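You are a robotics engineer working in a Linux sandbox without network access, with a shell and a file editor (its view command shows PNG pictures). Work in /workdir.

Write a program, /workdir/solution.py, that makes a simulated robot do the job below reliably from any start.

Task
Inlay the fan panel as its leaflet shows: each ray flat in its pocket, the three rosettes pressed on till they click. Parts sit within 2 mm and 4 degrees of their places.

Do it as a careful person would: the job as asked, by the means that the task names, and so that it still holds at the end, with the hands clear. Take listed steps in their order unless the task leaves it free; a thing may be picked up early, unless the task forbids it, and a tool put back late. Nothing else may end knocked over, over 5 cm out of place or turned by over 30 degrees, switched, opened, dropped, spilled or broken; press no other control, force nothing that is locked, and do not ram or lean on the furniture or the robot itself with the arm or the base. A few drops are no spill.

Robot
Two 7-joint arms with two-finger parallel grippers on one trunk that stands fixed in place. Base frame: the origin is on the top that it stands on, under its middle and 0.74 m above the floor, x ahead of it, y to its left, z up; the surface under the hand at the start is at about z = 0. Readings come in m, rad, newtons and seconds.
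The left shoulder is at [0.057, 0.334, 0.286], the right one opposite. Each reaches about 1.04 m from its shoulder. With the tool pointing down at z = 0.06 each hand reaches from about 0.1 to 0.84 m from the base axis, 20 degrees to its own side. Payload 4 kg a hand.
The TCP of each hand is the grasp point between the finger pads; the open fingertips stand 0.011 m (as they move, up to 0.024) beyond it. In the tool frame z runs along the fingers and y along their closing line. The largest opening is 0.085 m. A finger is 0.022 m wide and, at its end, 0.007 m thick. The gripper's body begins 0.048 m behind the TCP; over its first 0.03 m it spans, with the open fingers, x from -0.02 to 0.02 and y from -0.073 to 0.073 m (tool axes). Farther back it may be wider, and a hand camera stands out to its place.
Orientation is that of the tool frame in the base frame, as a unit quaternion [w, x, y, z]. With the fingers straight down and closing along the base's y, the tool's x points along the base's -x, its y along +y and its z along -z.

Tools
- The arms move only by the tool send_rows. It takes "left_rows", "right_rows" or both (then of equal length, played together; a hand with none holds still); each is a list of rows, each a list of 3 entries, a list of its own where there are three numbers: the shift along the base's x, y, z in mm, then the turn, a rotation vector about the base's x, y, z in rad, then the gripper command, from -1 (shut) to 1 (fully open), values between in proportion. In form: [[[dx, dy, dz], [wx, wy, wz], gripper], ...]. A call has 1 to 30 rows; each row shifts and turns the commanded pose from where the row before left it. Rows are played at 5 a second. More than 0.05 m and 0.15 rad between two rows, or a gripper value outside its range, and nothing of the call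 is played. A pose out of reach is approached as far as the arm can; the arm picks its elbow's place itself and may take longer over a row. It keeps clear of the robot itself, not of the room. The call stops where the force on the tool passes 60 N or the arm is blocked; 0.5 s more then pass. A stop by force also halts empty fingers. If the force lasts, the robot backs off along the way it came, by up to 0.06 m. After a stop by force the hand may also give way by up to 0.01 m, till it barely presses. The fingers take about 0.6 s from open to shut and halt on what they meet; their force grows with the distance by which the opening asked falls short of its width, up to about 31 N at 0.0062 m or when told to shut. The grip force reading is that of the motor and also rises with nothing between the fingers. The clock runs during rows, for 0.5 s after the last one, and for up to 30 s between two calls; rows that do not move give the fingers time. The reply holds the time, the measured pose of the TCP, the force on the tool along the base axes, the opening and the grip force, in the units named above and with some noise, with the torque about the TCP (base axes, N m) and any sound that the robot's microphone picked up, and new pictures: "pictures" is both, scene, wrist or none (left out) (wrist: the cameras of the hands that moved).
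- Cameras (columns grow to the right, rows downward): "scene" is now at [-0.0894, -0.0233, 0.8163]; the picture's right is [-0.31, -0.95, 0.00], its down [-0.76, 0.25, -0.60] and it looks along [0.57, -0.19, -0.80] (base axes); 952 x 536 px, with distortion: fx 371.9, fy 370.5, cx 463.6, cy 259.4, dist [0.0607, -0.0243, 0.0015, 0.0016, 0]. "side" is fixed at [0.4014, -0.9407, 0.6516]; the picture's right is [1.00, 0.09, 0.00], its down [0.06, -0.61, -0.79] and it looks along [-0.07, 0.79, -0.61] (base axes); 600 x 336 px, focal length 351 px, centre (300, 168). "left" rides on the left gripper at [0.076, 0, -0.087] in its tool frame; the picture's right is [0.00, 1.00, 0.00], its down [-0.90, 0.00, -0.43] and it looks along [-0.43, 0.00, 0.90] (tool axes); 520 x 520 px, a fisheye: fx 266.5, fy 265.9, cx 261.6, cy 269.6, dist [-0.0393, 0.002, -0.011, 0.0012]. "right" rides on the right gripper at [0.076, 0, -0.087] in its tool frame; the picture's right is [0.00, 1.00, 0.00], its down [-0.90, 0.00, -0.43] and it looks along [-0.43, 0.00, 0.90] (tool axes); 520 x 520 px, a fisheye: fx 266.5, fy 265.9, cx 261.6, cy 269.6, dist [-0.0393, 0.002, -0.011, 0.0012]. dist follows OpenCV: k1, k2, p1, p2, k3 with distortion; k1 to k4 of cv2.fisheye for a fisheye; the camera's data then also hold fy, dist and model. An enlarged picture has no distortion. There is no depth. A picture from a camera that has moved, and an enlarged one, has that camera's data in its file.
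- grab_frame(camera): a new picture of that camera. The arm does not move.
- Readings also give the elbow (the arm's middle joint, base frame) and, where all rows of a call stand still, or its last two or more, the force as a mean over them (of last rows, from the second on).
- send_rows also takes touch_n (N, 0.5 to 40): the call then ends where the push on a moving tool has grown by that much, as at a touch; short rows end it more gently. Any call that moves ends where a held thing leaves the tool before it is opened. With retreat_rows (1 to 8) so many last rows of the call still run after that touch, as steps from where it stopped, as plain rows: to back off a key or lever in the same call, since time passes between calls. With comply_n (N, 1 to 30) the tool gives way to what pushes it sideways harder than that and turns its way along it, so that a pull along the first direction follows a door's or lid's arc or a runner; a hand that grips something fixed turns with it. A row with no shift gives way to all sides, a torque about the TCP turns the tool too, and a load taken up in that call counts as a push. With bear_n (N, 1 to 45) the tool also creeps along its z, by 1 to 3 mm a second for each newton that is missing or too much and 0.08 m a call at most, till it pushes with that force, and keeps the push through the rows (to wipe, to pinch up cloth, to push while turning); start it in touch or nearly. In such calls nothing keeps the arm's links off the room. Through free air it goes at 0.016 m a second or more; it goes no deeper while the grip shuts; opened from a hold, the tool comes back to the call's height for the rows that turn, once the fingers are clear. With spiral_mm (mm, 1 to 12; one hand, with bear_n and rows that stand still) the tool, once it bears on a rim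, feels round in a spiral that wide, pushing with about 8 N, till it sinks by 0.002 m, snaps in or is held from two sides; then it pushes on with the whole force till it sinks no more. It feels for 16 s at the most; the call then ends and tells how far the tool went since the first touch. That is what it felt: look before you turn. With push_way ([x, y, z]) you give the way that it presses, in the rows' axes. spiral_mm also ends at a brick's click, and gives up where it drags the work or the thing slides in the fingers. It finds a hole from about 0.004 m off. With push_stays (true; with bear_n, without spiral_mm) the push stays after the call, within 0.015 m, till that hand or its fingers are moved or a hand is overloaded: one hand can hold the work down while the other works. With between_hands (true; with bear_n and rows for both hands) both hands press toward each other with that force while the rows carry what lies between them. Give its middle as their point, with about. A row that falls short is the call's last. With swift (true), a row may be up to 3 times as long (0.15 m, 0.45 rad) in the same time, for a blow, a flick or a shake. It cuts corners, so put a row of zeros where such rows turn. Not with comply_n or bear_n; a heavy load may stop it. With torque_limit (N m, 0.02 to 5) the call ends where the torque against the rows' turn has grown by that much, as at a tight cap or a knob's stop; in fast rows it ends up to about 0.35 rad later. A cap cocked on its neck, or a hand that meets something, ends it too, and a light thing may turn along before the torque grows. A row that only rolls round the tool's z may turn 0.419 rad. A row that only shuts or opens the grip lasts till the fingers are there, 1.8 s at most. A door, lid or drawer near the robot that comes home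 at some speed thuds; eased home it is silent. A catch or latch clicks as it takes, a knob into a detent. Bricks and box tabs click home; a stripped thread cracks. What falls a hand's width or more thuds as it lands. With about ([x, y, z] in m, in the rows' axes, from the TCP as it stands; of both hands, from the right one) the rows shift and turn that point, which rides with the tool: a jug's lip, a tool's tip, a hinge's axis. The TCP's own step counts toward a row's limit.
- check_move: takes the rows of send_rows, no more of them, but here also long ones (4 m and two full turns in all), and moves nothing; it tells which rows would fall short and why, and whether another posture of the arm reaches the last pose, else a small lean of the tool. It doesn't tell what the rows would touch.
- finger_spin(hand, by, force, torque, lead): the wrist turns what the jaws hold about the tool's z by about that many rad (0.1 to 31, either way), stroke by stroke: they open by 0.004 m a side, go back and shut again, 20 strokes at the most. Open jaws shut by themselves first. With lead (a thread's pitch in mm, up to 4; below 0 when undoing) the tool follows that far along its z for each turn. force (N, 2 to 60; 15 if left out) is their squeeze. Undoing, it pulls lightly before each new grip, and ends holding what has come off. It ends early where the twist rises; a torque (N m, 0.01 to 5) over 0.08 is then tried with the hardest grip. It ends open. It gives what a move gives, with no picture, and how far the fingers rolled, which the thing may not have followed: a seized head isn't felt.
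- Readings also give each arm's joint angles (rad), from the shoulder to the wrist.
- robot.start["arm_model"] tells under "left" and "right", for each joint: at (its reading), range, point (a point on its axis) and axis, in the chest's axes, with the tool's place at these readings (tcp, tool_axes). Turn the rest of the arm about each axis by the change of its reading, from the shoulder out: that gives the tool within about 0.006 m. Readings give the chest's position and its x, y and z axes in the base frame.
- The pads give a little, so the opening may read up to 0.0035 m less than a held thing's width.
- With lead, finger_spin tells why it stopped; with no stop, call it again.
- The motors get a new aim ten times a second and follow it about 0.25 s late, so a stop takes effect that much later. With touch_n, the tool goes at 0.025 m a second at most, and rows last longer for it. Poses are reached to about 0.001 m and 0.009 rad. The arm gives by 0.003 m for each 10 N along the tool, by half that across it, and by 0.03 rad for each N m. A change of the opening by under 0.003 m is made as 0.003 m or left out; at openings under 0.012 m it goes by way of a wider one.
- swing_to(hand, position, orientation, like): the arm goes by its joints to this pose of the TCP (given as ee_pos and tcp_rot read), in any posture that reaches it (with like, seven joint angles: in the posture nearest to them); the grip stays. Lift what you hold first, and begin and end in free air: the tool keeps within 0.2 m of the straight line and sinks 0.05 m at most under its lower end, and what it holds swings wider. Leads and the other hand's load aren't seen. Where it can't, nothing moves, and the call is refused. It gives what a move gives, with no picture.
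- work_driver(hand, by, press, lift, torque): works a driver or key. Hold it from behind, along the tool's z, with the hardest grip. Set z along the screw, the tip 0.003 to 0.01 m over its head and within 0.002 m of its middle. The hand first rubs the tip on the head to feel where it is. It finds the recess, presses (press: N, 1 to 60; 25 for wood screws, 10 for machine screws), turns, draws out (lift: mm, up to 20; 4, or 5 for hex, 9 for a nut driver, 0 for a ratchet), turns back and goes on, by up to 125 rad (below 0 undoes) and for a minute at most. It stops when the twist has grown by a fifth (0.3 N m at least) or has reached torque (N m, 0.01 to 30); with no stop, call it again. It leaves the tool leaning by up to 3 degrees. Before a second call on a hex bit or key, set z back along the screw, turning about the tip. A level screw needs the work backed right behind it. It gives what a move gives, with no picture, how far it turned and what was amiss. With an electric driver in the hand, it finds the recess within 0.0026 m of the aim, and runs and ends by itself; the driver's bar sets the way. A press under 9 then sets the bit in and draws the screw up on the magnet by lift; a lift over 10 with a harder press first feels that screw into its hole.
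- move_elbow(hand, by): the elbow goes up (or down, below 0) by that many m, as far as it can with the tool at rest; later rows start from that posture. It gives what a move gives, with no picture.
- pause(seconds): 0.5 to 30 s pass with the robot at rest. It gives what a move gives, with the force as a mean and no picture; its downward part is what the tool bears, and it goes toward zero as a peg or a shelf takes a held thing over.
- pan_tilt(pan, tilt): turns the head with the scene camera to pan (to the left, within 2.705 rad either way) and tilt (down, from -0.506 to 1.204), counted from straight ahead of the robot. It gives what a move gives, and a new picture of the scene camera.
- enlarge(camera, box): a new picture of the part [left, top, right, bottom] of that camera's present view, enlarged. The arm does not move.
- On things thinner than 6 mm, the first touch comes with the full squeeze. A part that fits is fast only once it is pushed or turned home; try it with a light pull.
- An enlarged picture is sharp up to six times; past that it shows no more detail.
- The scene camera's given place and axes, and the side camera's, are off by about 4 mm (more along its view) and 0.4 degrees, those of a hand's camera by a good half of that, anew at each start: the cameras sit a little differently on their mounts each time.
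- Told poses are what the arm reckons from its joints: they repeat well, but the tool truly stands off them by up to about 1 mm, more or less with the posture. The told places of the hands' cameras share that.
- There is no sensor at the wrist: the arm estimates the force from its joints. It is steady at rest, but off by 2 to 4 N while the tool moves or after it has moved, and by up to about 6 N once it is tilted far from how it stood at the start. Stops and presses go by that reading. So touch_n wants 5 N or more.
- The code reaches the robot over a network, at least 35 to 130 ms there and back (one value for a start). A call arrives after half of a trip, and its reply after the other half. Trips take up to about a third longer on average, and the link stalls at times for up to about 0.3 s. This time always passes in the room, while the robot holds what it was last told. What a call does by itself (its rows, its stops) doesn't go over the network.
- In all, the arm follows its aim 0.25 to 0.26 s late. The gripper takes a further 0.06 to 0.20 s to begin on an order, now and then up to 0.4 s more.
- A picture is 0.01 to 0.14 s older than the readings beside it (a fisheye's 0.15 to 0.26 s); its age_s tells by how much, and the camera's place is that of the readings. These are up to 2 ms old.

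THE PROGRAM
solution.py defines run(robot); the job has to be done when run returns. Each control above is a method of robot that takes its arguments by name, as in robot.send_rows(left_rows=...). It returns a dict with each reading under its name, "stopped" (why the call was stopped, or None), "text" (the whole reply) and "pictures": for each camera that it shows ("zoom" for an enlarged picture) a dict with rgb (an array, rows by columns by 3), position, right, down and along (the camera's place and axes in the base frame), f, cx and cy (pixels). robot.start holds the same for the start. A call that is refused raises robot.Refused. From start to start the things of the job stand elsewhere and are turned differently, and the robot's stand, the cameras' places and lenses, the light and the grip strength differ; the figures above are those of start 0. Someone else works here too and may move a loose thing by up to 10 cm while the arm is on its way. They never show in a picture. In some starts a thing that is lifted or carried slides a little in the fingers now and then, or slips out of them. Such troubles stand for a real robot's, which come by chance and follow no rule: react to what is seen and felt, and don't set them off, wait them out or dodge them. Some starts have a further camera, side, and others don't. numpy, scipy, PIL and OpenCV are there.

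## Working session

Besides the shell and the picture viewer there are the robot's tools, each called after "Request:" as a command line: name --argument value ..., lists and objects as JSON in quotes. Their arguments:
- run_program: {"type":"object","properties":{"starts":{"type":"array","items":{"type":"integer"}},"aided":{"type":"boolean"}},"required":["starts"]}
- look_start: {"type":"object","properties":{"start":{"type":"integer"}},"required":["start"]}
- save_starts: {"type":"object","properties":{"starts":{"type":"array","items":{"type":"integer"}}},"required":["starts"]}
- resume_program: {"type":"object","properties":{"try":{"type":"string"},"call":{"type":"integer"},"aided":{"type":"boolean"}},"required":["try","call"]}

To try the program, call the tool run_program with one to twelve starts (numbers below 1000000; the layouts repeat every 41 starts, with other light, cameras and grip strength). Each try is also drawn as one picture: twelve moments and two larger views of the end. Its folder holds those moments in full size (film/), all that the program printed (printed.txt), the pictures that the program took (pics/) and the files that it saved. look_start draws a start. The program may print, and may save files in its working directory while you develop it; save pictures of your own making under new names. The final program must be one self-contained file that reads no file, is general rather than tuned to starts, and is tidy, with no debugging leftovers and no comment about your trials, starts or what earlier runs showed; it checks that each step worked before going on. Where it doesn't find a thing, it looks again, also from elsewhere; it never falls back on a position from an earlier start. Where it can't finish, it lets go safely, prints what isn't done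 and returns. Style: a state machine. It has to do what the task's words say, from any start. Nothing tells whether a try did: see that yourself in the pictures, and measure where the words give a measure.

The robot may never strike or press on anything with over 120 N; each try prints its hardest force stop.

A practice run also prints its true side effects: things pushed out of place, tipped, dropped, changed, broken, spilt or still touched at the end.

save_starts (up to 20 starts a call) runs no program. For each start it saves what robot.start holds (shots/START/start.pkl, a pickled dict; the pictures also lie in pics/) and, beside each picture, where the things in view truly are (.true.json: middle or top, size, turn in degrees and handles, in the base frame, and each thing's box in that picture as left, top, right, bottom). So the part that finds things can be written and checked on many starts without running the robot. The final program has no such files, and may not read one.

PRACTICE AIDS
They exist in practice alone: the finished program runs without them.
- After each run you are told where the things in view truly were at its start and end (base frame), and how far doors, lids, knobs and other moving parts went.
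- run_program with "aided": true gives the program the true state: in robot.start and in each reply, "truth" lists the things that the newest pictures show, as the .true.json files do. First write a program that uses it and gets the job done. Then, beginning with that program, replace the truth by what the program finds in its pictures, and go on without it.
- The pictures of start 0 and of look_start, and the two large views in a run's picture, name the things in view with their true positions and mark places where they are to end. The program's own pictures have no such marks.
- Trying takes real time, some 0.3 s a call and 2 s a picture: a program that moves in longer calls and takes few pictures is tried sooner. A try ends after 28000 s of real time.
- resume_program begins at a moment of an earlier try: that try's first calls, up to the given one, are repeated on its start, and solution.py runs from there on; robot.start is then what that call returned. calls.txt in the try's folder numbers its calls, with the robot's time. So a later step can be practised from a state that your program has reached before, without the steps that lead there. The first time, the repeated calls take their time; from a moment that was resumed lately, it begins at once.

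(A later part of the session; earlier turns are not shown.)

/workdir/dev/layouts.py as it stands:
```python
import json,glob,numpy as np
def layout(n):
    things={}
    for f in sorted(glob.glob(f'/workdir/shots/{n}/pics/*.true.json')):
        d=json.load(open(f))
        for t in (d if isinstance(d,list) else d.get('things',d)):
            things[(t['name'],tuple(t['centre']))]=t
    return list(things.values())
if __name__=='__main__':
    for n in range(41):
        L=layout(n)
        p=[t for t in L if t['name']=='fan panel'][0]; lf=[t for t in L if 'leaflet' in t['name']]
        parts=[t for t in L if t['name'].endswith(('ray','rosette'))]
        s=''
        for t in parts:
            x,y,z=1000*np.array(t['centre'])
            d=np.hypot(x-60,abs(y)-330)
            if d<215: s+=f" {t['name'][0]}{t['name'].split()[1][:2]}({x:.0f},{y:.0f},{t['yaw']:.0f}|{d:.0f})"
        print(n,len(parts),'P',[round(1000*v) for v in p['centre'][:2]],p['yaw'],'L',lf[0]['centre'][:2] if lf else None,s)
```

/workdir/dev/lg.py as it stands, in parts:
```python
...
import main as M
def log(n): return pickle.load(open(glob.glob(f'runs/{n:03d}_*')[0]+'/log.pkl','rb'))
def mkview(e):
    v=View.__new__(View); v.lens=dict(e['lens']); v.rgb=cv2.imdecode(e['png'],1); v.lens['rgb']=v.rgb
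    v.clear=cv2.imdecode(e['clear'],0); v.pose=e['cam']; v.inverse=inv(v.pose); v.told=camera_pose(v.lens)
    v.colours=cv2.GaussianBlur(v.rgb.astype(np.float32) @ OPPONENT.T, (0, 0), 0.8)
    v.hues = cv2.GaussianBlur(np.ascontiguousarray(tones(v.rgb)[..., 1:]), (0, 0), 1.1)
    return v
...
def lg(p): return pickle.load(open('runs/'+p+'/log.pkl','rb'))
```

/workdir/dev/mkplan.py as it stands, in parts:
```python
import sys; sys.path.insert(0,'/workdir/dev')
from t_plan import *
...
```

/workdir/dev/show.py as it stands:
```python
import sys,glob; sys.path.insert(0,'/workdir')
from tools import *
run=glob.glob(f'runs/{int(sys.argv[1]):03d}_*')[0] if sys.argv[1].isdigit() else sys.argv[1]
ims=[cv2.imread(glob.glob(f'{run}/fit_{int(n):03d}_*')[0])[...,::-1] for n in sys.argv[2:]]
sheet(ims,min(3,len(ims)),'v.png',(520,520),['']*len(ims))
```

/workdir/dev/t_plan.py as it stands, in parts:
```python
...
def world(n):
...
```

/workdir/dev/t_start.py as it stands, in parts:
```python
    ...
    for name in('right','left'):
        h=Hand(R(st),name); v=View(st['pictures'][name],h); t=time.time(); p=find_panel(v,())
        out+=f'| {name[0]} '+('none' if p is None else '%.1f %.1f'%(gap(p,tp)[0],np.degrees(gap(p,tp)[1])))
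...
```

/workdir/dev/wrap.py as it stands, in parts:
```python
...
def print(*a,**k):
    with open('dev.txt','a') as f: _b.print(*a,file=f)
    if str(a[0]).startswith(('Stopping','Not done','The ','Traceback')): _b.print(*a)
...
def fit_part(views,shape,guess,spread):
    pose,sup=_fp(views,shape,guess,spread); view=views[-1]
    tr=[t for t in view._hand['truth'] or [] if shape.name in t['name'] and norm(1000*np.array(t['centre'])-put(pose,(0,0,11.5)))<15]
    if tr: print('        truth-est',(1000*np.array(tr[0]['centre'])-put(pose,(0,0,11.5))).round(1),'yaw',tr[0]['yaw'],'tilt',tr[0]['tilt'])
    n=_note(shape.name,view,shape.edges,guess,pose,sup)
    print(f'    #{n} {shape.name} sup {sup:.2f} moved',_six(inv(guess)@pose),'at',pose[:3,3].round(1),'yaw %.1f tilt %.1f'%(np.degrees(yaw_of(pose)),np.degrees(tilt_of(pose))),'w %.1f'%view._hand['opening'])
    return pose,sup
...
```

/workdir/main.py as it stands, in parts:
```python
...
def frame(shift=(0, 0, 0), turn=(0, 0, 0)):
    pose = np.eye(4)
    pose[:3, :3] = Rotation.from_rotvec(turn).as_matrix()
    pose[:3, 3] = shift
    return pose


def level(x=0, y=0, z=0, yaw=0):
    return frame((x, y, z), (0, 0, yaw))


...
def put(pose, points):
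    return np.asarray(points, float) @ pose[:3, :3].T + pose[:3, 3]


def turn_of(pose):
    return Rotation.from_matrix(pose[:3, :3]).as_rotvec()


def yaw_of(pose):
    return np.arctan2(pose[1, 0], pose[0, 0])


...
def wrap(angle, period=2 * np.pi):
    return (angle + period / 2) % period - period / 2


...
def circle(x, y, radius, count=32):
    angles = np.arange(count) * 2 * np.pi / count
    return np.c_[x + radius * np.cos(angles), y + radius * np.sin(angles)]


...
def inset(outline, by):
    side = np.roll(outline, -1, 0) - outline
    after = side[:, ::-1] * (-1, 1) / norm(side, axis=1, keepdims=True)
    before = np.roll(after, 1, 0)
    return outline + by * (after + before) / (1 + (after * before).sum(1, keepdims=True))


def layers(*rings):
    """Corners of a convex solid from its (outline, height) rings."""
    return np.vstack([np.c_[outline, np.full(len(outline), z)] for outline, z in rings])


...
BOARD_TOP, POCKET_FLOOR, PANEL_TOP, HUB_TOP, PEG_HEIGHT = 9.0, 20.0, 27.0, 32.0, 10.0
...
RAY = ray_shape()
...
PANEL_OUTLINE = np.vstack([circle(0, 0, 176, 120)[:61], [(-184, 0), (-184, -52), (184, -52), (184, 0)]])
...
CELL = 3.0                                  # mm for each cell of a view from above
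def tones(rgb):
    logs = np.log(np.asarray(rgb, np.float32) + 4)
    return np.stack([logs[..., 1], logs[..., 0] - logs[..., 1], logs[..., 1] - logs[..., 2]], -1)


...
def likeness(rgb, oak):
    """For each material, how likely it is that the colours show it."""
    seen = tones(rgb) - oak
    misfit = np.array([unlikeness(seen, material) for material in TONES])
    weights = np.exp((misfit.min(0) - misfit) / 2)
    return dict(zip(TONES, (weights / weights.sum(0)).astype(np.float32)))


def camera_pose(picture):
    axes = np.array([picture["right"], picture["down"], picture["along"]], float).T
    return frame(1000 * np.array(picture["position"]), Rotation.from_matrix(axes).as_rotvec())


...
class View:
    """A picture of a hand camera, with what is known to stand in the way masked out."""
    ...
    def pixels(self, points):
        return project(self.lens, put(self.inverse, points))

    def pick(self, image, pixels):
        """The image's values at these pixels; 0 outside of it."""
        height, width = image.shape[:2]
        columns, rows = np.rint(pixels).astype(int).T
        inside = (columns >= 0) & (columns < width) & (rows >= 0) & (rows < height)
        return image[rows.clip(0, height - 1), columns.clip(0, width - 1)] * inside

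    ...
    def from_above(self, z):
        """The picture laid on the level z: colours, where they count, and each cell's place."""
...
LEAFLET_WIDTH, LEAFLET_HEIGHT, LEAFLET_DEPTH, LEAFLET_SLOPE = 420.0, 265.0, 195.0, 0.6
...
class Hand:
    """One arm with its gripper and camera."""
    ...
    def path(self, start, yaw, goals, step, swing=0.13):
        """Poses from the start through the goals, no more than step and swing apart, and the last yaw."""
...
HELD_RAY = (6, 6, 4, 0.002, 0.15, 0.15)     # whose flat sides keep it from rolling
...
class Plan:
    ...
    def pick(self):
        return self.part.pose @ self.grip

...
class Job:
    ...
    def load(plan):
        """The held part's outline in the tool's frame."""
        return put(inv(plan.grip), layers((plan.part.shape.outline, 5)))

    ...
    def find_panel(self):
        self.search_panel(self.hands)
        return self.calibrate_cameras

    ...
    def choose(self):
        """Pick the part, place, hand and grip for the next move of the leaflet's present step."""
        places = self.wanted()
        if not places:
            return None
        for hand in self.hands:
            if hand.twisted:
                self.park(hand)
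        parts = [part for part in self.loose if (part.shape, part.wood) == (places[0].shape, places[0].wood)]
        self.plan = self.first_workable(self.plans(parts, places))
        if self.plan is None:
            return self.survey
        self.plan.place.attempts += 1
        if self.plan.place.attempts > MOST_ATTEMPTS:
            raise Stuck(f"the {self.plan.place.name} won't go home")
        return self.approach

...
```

View /workdir/v.png

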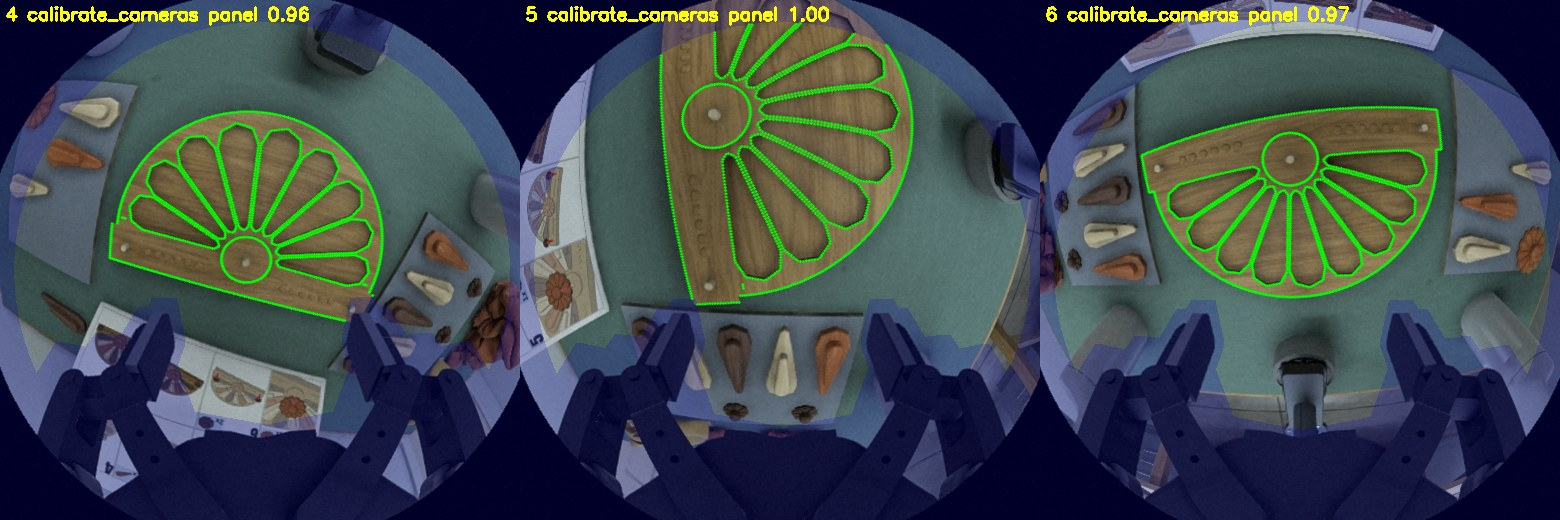

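```bash
cd /workdir && cat dev/lg.py | head -40; cat > dev/t_cal.py <<'E'
import sys,glob,pickle; sys.path.insert(0,'/workdir')
from main import *
def calib(sightings,wp,wr):
    marks = layers((circle(0, 60, 110, 6), PANEL_TOP)); first = sightings[0][0] @ sightings[0][1]
    un=lambda v:(frame(v[:3], v[3:6]), level(*v[6:8], 0, v[8]))
    def misfit(v):
        e,p=un(v)
        return np.concatenate([(put(t @ e @ s, marks) - put(p, marks)).ravel() for t,s in sightings] + [v[:6] * (wp,wp,wp/2,wr,wr,wr)])
    r=least_squares(misfit, np.r_[np.zeros(6), first[:2, 3], yaw_of(first)], x_scale="jac")
    return *un(r.x), np.abs(r.fun[:-6]).max()
D=[]
for run in sorted(glob.glob('runs/0[12][047]_start*')):
    try: L=pickle.load(open(run+'/log.pkl','rb'))
    except: continue
    for h in('left','right'):
        E=[e for e in L if e['hand']['name']==h]
        S=[(camera_pose(e['lens']),inv(e['cam'])@e['pose']) for e in E if e['state']=='calibrate_cameras' and e['kind']=='panel'][-3:]
        O=[]
        for e in E:
            if e['kind'].endswith(('ray','rosette')) and e['support']>0.9 and e['hand']['truth'] and e['state'] in('approach','grasp','carry','align'):
                tr=[t for t in e['hand']['truth'] if e['kind'] in t['name'] and norm(1000*np.array(t['centre'])-put(e['pose'],(0,0,11.5)))<9]
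                if tr: O.append((camera_pose(e['lens']),inv(e['cam'])@e['pose'],1000*np.array(tr[0]['centre']),tr[0]['yaw'] if e['kind']=='ray' else None))
        if len(S)==3 and O: D.append((run,h,S,O))
for wp,wr in[(0.1,40),(0.3,150),(0.5,300),(0.85,430),(0.5,600),(0.5,1000),(1.5,1000)]:
    xs=[];zs=[];ys=[];ms=[]
    for run,h,S,O in D:
        e,p,m=calib(S,wp,wr); ms.append(m)
        d=np.array([c-put(t@e@s,(0,0,11.5)) for t,s,c,y in O]); xs.append(np.sqrt((d[:,:2]**2).sum(1).mean())); zs.append(np.median(d[:,2]))
        ys.append(np.mean([np.degrees(wrap(np.radians(y)-yaw_of(t@e@s))) for t,s,c,y in O if y is not None]))
    print(wp,wr,'xy %.2f max %.2f  z %.2f yaw %.2f max %.2f misfit max %.2f'%(np.mean(xs),max(xs),np.std(zs),np.sqrt(np.mean(np.square(ys))),np.abs(ys).max(),max(ms)),len(D))
E
python3 dev/t_cal.py; python3 dev/show.py runs/024_start20 45 46 47 49 51 31
```

```text
import sys,glob; sys.path.insert(0,'/workdir')
from tools import *
from main import *
import main as M
def log(n): return pickle.load(open(glob.glob(f'runs/{n:03d}_*')[0]+'/log.pkl','rb'))
def mkview(e):
    v=View.__new__(View); v.lens=dict(e['lens']); v.rgb=cv2.imdecode(e['png'],1); v.lens['rgb']=v.rgb
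    v.clear=cv2.imdecode(e['clear'],0); v.pose=e['cam']; v.inverse=inv(v.pose); v.told=camera_pose(v.lens)
    v.colours=cv2.GaussianBlur(v.rgb.astype(np.float32) @ OPPONENT.T, (0, 0), 0.8)
    v.hues = cv2.GaussianBlur(np.ascontiguousarray(tones(v.rgb)[..., 1:]), (0, 0), 1.1)
    return v
def six(p): return np.r_[p[:3,3],np.degrees(turn_of(p))].round(1).tolist()
def draw(view,edges,pose,s=1):
    im=cv2.resize(view.rgb,None,fx=s,fy=s,interpolation=cv2.INTER_CUBIC)
    S=edges(view,pose); at=view.pixels(put(pose,S['point'])); ok=view.pick(view.clear,at)>0
    for (u,v),w in zip(((at+.5)*s-.5)[ok],S['weight'][ok]): cv2.circle(im,(int(u*8),int(v*8)),7,(0,255,0) if w>.5 else (0,160,255),-1,cv2.LINE_AA,3)
    return im
SH={s.name:s for s in (RAY,LARGE,SMALL)}
def lg(p): return pickle.load(open('runs/'+p+'/log.pkl','rb'))
0.1 40 xy 1.17 max 3.44  z 0.24 yaw 0.39 max 1.43 misfit max 1.48 18
0.3 150 xy 1.13 max 3.28  z 0.23 yaw 0.24 max 0.86 misfit max 1.43 18
0.5 300 xy 1.13 max 3.18  z 0.23 yaw 0.13 max 0.32 misfit max 1.60 18
0.85 430 xy 1.12 max 3.15  z 0.22 yaw 0.12 max 0.37 misfit max 1.86 18
0.5 600 xy 1.17 max 3.11  z 0.22 yaw 0.12 max 0.39 misfit max 2.05 18
0.5 1000 xy 1.20 max 3.09  z 0.22 yaw 0.13 max 0.41 misfit max 2.22 18
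1.5 1000 xy 1.13 max 3.13  z 0.21 yaw 0.13 max 0.41 misfit max 2.13 18
```

View /workdir/v.png

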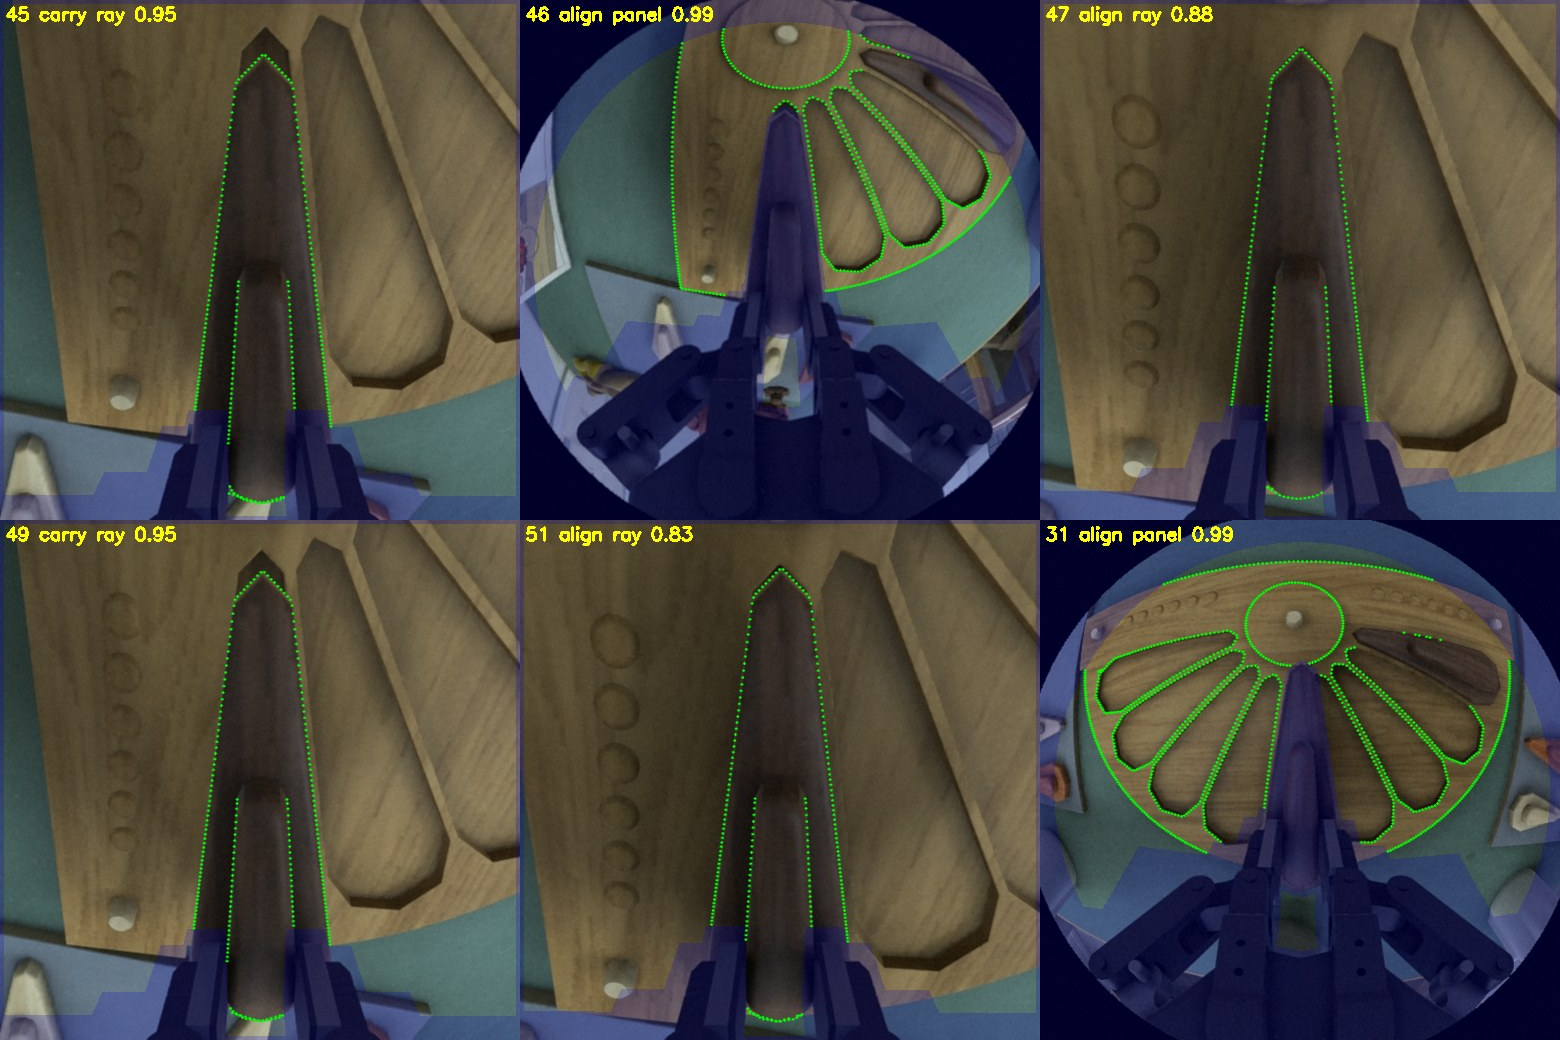

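```bash
cd /workdir && cat > dev/t_held.py <<'E'
import sys; sys.path.insert(0,'/workdir/dev')
from lg import *
rows=[]
for run in sys.argv[1:]:
    L=lg(run)
    for n,e in enumerate(L):
        if e['kind']!='ray' or e['state'] not in('grasp','carry','align') or not e['hand']['truth'] or e['support']<0.5: continue
        tr=[t for t in e['hand']['truth'] if 'ray' in t['name'] and 'board' not in t['name'] and norm(1000*np.array(t['centre'])-put(e['pose'],(0,0,11.5)))<9]
        if not tr: continue
        c=1000*np.array(tr[0]['centre']); v=mkview(e); g=e['guess']
        side=(inv(g)@e['hand']['pose'])[0,0]>0
        out=[(c-put(g,(0,0,11.5)))[2]]
        for sp in (HELD_RAY,(6,6,4,0.002,0.004,0.15),(6,6,4,0.002,0.0015,0.15)):
            p,s=fit_part([v],RAY,g,sp); out+=[(c-put(p,(0,0,11.5)))[2],s,np.degrees(turn_of(inv(g)@p)[1])]
        rows.append([side]+out)
        if max(abs(out[0]),abs(out[1]),abs(out[4]),abs(out[7]))>1.7 or min(out[2],out[5],out[8])<0.75: print(run,n,e['state'],'wide' if side else 'tip',np.round(out,2))
R=np.array(rows,float)
for s in(0,1):
    r=R[(R[:,0]==s)&(abs(R[:,1])<1.7)]; print('wide' if s else 'tip',len(r),'dz rms',np.sqrt((r[:,[1,2,5,8]]**2).mean(0)).round(2),'sup',r[:,[3,6,9]].mean(0).round(3),'pitch rms',np.sqrt((r[:,[4,7,10]]**2).mean(0)).round(2))
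E
python3 dev/t_held.py 024_start1 024_start4 024_start6 024_start20 017_start5 017_start3
```

```text
024_start4 14 carry wide [-0.32  0.64  0.75  1.25 -0.22  0.68  0.28 -0.19  0.69  0.01]
024_start4 20 grasp tip [-1.04  1.83  0.99 -3.36 -0.24  0.88 -0.06 -0.27  0.87 -0.01]
024_start4 21 carry tip [ 1.71 -1.99  0.91  4.48  0.9   0.85 -0.2   0.83  0.85 -0.08]
024_start4 23 align tip [-2.79 -4.2   0.75  1.67 -2.7   0.82  0.02 -2.7   0.79  0.  ]
024_start4 48 grasp tip [ 1.86 -1.25  0.93  3.58  1.52  0.86  0.14  1.57  0.86  0.01]
024_start4 51 align tip [-2.47 -1.85  0.94 -0.5  -2.22  0.95 -0.06 -2.26  0.95 -0.01]
024_start4 56 carry tip [-0.29 -3.58  0.85  3.7  -0.22  0.87  0.02 -0.2   0.88  0.  ]
024_start4 58 align tip [-3.35  0.06  0.97 -3.74 -2.83  0.83 -0.14 -2.91  0.83 -0.02]
024_start6 14 carry tip [ 0.43  1.93  0.94 -1.85  0.56  0.86 -0.08  0.54  0.86 -0.01]
024_start6 16 align tip [ 1.63  1.82  0.94 -0.2   1.7   0.94 -0.01  1.7   0.94 -0.  ]
024_start6 27 grasp tip [-0.51  2.2   0.98 -1.81  0.76  0.9  -0.12  0.7   0.85 -0.02]
024_start6 28 carry tip [ 1.23 -2.94  0.85  4.25  1.34  0.96  0.01  1.35  0.97  0.  ]
024_start6 30 align tip [-2.59  0.22  0.91 -3.03 -1.93  0.87 -0.08 -2.    0.88 -0.01]
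024_start6 41 grasp tip [1.81 0.07 0.99 1.46 1.03 0.99 0.07 1.07 0.99 0.01]
024_start20 13 grasp tip [1.9  0.16 0.96 0.96 0.88 0.97 0.09 0.95 0.96 0.01]
024_start20 23 carry tip [ 0.41  1.96  0.91 -1.95  0.39  0.89 -0.09  0.32  0.89 -0.01]
024_start20 25 align tip [ 1.83 -0.42  0.92  2.53  1.57  0.89  0.09  1.62  0.89  0.01]
024_start20 34 carry tip [ 0.54  2.31  1.   -2.05  1.08  0.95 -0.14  1.02  0.9  -0.02]
024_start20 36 align tip [1.97 0.25 0.93 2.42 1.66 0.9  0.1  1.7  0.9  0.01]
024_start20 43 carry tip [-1.73 -0.46  0.86 -0.83 -0.84  0.84 -0.25 -1.06  0.84  0.08]
024_start20 45 carry tip [-0.31  2.83  0.95 -5.09  0.07  0.97 -0.02  0.06  0.97 -0.  ]
024_start20 47 align tip [ 2.64 -0.02  0.88  3.73  2.23  0.83  0.01  2.23  0.82  0.  ]
024_start20 49 carry tip [-0.55  2.51  0.95 -3.71  0.66  0.9  -0.13  0.58  0.89 -0.02]
024_start20 51 align tip [2.67 1.69 0.83 0.16 1.81 0.84 0.01 1.82 0.83 0.  ]
024_start20 85 align tip [-1.66 -2.02  0.98 -0.15 -2.12  0.98 -0.02 -2.14  0.98 -0.  ]
017_start5 16 align tip [ 0.83 -3.19  0.84  4.74 -2.25  0.76  0.09 -2.19  0.75  0.01]
017_start5 18 carry tip [-3.47  0.41  0.98 -4.58 -2.97  0.86 -0.05 -2.98  0.88 -0.01]
017_start3 14 carry tip [ 0.19  1.75  0.99 -1.63  0.59  0.98 -0.15  0.49  0.99 -0.02]
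017_start3 25 align tip [ 0.54 -1.88  0.85  2.23  0.14  0.86  0.06  0.19  0.86  0.01]
017_start3 63 grasp tip [2.18 0.68 0.99 1.04 1.34 0.99 0.07 1.37 0.99 0.01]
tip 107 dz rms [0.74 1.09 0.76 0.78] sup [0.956 0.949 0.947] pitch rms [1.38 0.09 0.02]
wide 57 dz rms [0.77 0.69 0.68 0.75] sup [0.926 0.92  0.912] pitch rms [0.55 0.22 0.04]
```

```bash
cd /workdir && python3 dev/show.py runs/024_start1 81 87 88; python3 - <<'E'
import sys; sys.path.insert(0,'/workdir/dev')
from lg import *
L=lg('024_start1')
for n in (81,83,87,88):
    e=L[n]; v=mkview(e)
    spots = np.vstack([layers((RAY.outline * share, 10)) for share in (0.2, 0.35, 0.5, 0.65, 0.8)])
    print(n,(v.pick(v.clear,v.pixels(put(e['pose'],spots)))>0).sum(),len(spots))
E
```

```text
81 4 40
83 4 40
87 5 40
88 37 40
```

View /workdir/v.png

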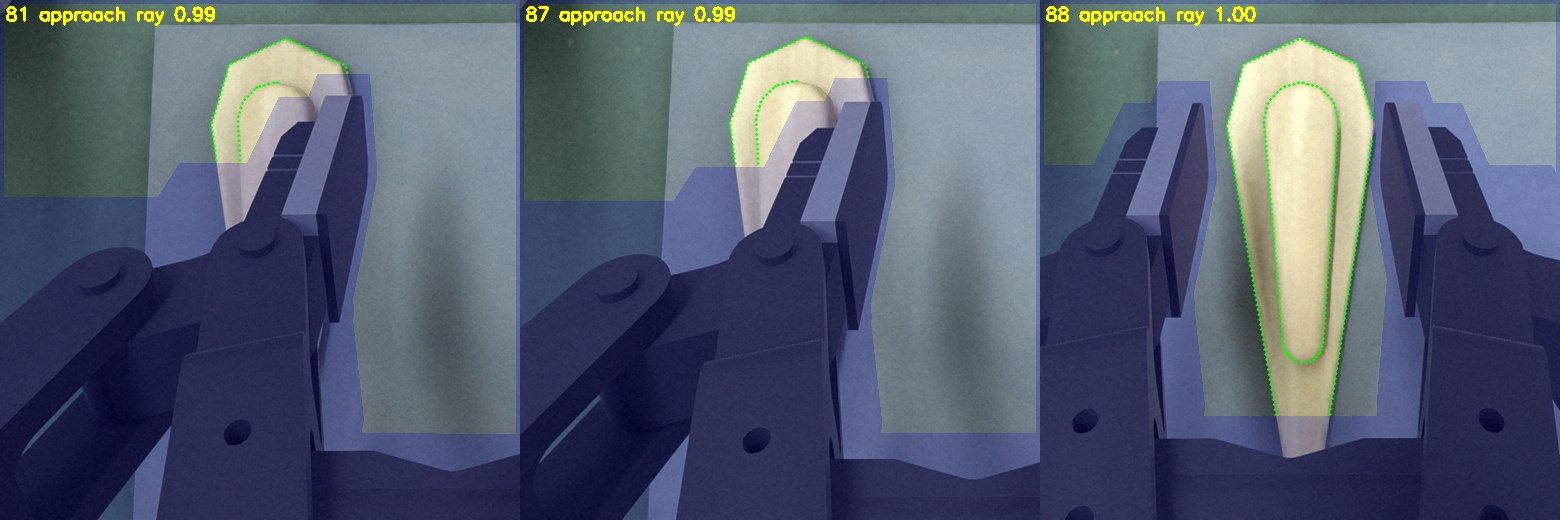

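```bash
cd /workdir && python3 dev/show.py runs/024_start6 1 3 4 6 8 10; cat > dev/t_leaf.py <<'E'
import sys; sys.path.insert(0,'/workdir/dev')
from lg import *
for run in sys.argv[1:]:
    L=lg(run); out=[]
    for n,e in enumerate(L[:11]):
        oak=[x['hand']['oak'] for x in L if x['hand']['name']==e['hand']['name'] and x['hand']['oak'] is not None][0]
        view=mkview(e)
        kernel = np.zeros((int(LEAFLET_WIDTH / CELL) | 1, 25), np.float32); kernel[:, 14:] = 1 / kernel[:, 14:].size
        rgb, valid, places = view.from_above(0)
        paper = likeness(rgb, oak)["paper"] * valid
        b,f = (cv2.filter2D(paper, -1, side, borderType=cv2.BORDER_CONSTANT) for side in (kernel, kernel[:, ::-1].copy()))
        s=b-f; c=np.unravel_index(s.argmax(), s.shape); out.append(f'{n}:{s[c]:.2f}{places[c][:2].round().astype(int).tolist()}')
    print(run,' '.join(out))
E
python3 dev/t_leaf.py 024_start6 024_start1 024_start20 017_start5
```

```text
024_start6 0:0.62[529, -63] 1:0.20[506, -53] 2:0.04[214, -209] 3:0.06[258, 297] 4:0.16[523, -56] 5:0.03[272, 277] 6:0.07[19, -295] 7:0.30[533, -51] 8:0.27[531, -54] 9:0.39[536, -92] 10:0.40[527, -91]
024_start1 0:0.61[476, -160] 1:0.50[475, -153] 2:0.48[482, -314] 3:0.62[473, -155] 4:0.39[485, -170] 5:0.37[480, -137] 6:0.61[480, -145] 7:0.28[479, -148] 8:0.25[477, -145] 9:0.21[485, -155] 10:0.21[474, -156]
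024_start20 0:0.63[483, 16] 1:0.50[481, 18] 2:0.39[485, 3] 3:0.33[475, 2] 4:0.46[493, 12] 5:0.39[488, 41] 6:0.24[473, 2] 7:0.31[485, 28] 8:0.34[679, 455] 9:0.36[493, 21] 10:0.28[483, 21]
017_start5 0:0.57[528, -49] 1:0.51[535, -58] 2:0.46[532, -191] 3:0.38[522, 2] 4:0.47[529, -54] 5:0.21[532, -28] 6:0.31[525, 6] 7:0.20[528, -3] 8:0.15[526, -19] 9:0.42[535, -42] 10:0.42[527, -41]
```

View /workdir/v.png

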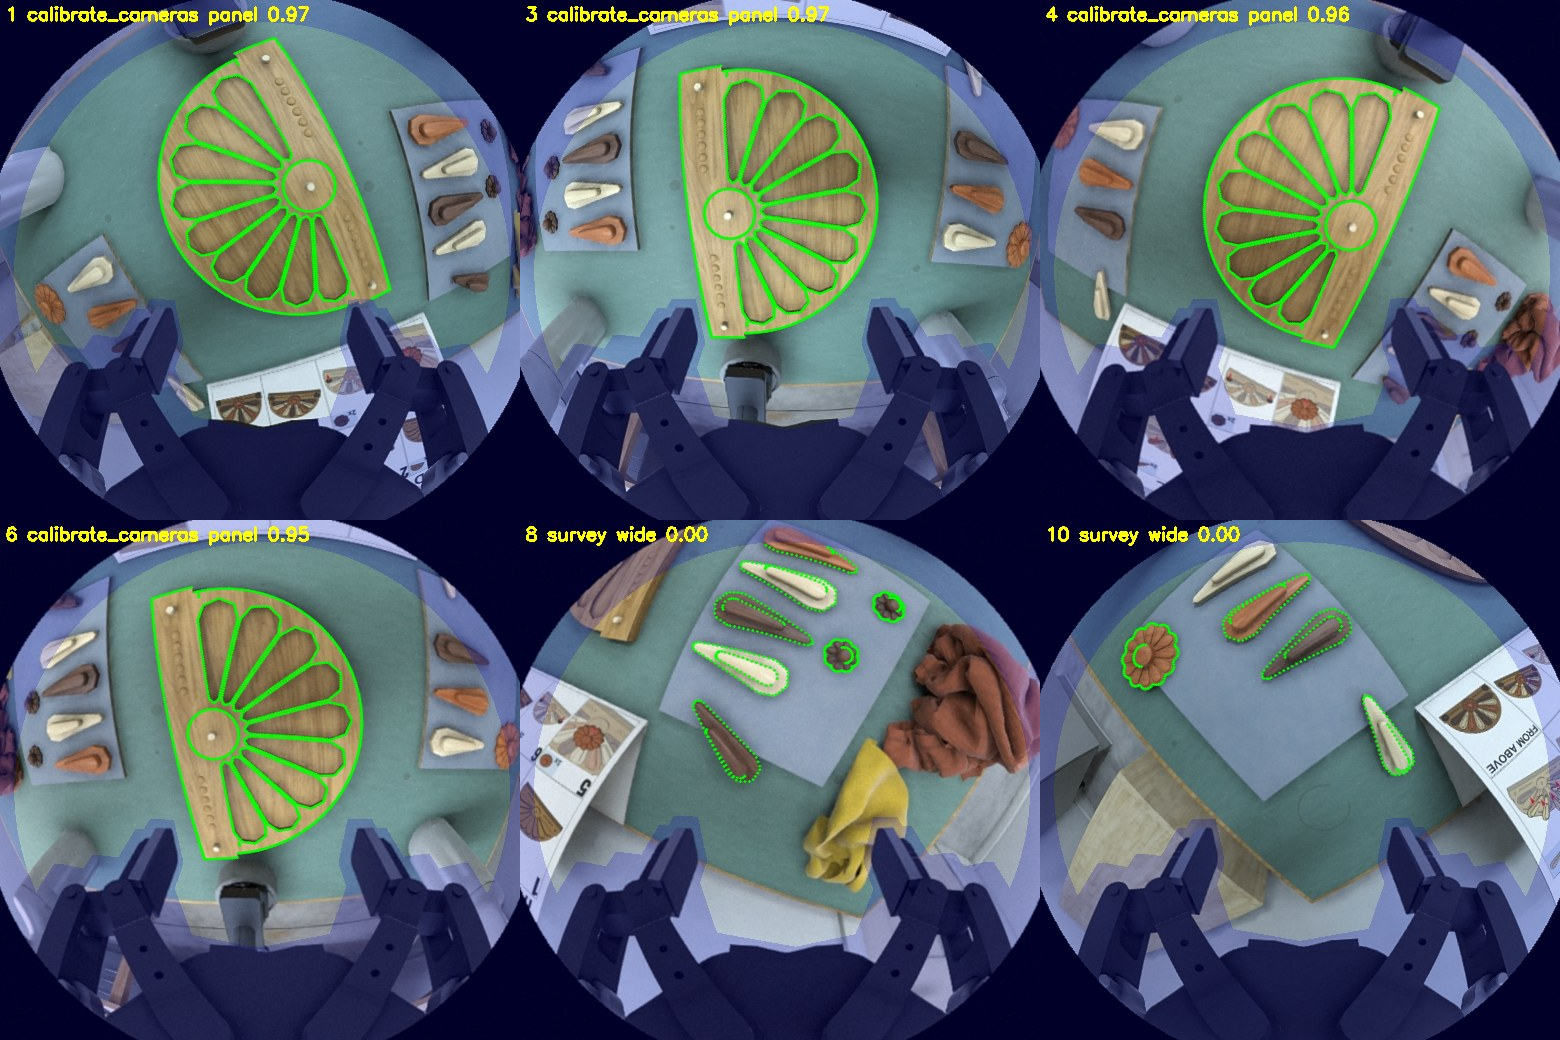

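```bash
cd /workdir && cat dev/t_start.py; cat > dev/t_leaf2.py <<'E'
import sys; sys.path.insert(0,'/workdir/dev')
from lg import *
from t_plan import world
import os
for n in sorted(map(int,os.listdir('shots'))):
    class R: start=pickle.load(open(f'shots/{n}/start.pkl','rb'))
    panel,leaf,_=world(n); out=[]
    for name in('right','left'):
        h=Hand(R,name); view=View(R.start['pictures'][name],h)
        spots = view.pixels(put(panel, layers((inset(PANEL_OUTLINE[:61], 7)[2:-2], PANEL_TOP))))
        c,r = np.rint(spots[view.pick(view.clear, spots) > 0]).astype(int).T
        if len(c)<5: out.append('no panel'); continue
        oak = np.median(tones(view.rgb[r,c]), 0)
        kernel = np.zeros((int(LEAFLET_WIDTH / CELL) | 1, 25), np.float32); kernel[:, 14:] = 1 / kernel[:, 14:].size
        rgb, valid, places = view.from_above(0)
        paper = likeness(rgb, oak)["paper"] * valid
        b,f = (cv2.filter2D(paper, -1, side, borderType=cv2.BORDER_CONSTANT) for side in (kernel, kernel[:, ::-1].copy()))
        s=b-f; c=np.unravel_index(s.argmax(), s.shape); out.append(f'{s[c]:.2f}{(places[c]-leaf)[:2].round().astype(int).tolist()}')
    print(n,*out,end=' | ')
E
python3 dev/t_leaf2.py
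```

```text
import sys; sys.path.insert(0,'/workdir')
from tools import *
import main as M, time
from main import *
class R:
    def __init__(s,st): s.start=st
sup=[]
tot=dict(miss=0,false=0,n=0)
for s in [int(a) for a in sys.argv[1:]] or list(range(45))+[82,83,123]:
    st=load(s); T=truth(s); pan=[x for x in T if x['name']=='fan panel'][0]
    tp=level(pan['centre'][0]*1000,pan['centre'][1]*1000,0,np.radians(pan['yaw']))@level(0,-61)
    out=f'{s} '
    for name in('right','left'):
        h=Hand(R(st),name); v=View(st['pictures'][name],h); t=time.time(); p=find_panel(v,())
        out+=f'| {name[0]} '+('none' if p is None else '%.1f %.1f'%(gap(p,tp)[0],np.degrees(gap(p,tp)[1])))
        spots=v.pixels(put(tp,layers((inset(PANEL_OUTLINE[:61],7)[2:-2],PANEL_TOP)))); ok=v.pick(v.clear,spots)>0
        if ok.sum()<8: continue
        c,r=np.rint(spots[ok]).astype(int).T; oak=np.median(tones(v.rgb[r,c]),0)
        parts=find_parts(v,{(q.shape,q.wood):0 for q in leaflet_places()},oak,tp)
        used=set(); 
        for x in T:
            if not(x['name'].endswith('ray') or x['name'].endswith('rosette')): continue
            sh=RAY if 'ray' in x['name'] else LARGE if 'large' in x['name'] else SMALL
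            wood=x['name'].split()[0] if sh is RAY else 'cherry' if sh is LARGE else 'walnut'
            P=level(*(np.array(x['centre'])*1000-[0,0,11.5]),np.radians(x['yaw']))
            m=[q for q in parts if q.shape is sh and q.wood==wood and norm((q.pose-P)[:2,3])<10 and abs(wrap(yaw_of(q.pose)-yaw_of(P),2*np.pi/sh.petals))<(.2 if sh is RAY else 1)]
            used|=set(map(id,m))
            vis=v.pick(v.clear,v.pixels(put(P,layers((sh.outline,10))))).all() and norm((P-v.pose)[:2,3])<.8*v.pose[2,3]
            if vis:
                sup+= [(q.support,sh.name) for q in m]
                tot['n']+=1
                if not m: tot['miss']+=1; out+=f" MISS {x['name']} {x['centre']} {x['tilt']}"
        for q in parts:
            if id(q) not in used: tot['false']+=1; out+=f' FALSE {q.wood} {q.shape.name} {q.pose[:3,3].round()} {q.support:.2f}'
    if 'MISS' in out or 'FALSE' in out or 'r none' in out: print(out,flush=True)
print(tot,time.time()-t)

for n in ('ray','large rosette','small rosette'): print(n,np.percentile([a for a,b in sup if b==n] or [0],[0,2,5,10,25,50]).round(2))
0 0.66[-1, -6] 0.37[-5, -1] | 1 0.60[-4, -4] 0.48[-4, 1] | 2 0.65[-1, -9] 0.17[201, 418] | 3 0.57[-2, -8] 0.34[0, -1] | 4 0.66[-4, -5] 0.47[208, 475] | 5 0.57[2, -9] 0.22[196, 443] | 6 0.56[-3, -6] 0.48[-2, 5] | 7 0.69[-1, -4] 0.44[-1, 1] | 8 0.61[-1, -7] 0.28[201, 495] | 9 0.51[-4, -9] 0.34[-1, 3] | 10 0.59[-4, -7] 0.41[-5, -2] | 11 0.61[-2, 14] 0.23[4, 10] | 12 0.58[4, 12] 0.36[1, 3] | 13 0.59[-1, -10] 0.49[-2, -2] | 14 0.61[7, -9] 0.37[-2, -1] | 15 0.52[-4, 21] 0.14[189, 377] | 16 0.61[-6, -6] 0.47[-3, 0] | 17 0.64[-2, -4] 0.55[3, 2] | 18 0.59[1, -7] 0.44[-3, -1] | 19 0.70[-3, -1] 0.31[-4, 1] | 20 0.59[-2, -6] 0.33[2, -3] | 21 0.60[-4, -6] 0.28[0, 1] | 22 0.67[-2, -6] 0.51[208, 379] | 23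 0.60[-3, -12] 0.54[1, 4] | 24 0.64[-4, -3] 0.38[208, 372] | 25 0.58[-4, -8] 0.45[-1, -1] | 26 0.62[0, -3] 0.26[197, 394] | 27 0.65[-4, -5] 0.60[196, 365] | 28 0.56[1, -19] 0.49[0, 0] | 29 0.60[-3, -4] 0.60[-2, 1] | 30 0.61[3, -15] 0.29[-7, 8] | 31 0.62[-8, -7] 0.63[3, -6] | 32 0.60[0, -12] 0.41[-2, 3] | 33 0.62[-7, -7] 0.51[-3, 0] | 34 0.55[0, -10] 0.54[2, 1] | 35 0.64[0, -10] 0.65[-4, -14] | 36 0.65[4, -3] 0.27[209, 392] | 37 0.52[-1, -9] 0.49[1, 2] | 38 0.62[1, -10] 0.37[-2, -4] | 39 0.61[-3, -7] 0.46[2, 0] | 40 0.63[-1, -10] 0.44[-6, -2] | 41 0.65[0, -7] 0.60[-2, 2] | 42 0.63[-5, -8] 0.52[-4, 3] | 43 0.65[-3, -9] 0.41[3, 1] | 44 0.60[-2, -7] no panel | 82 0.63[-1, -8] 0.51[0, -1] | 83 0.55[-4, -12] 0.53[-2, 1] | 123 0.51[-5, 0] 0.14[4, -2] | 
```

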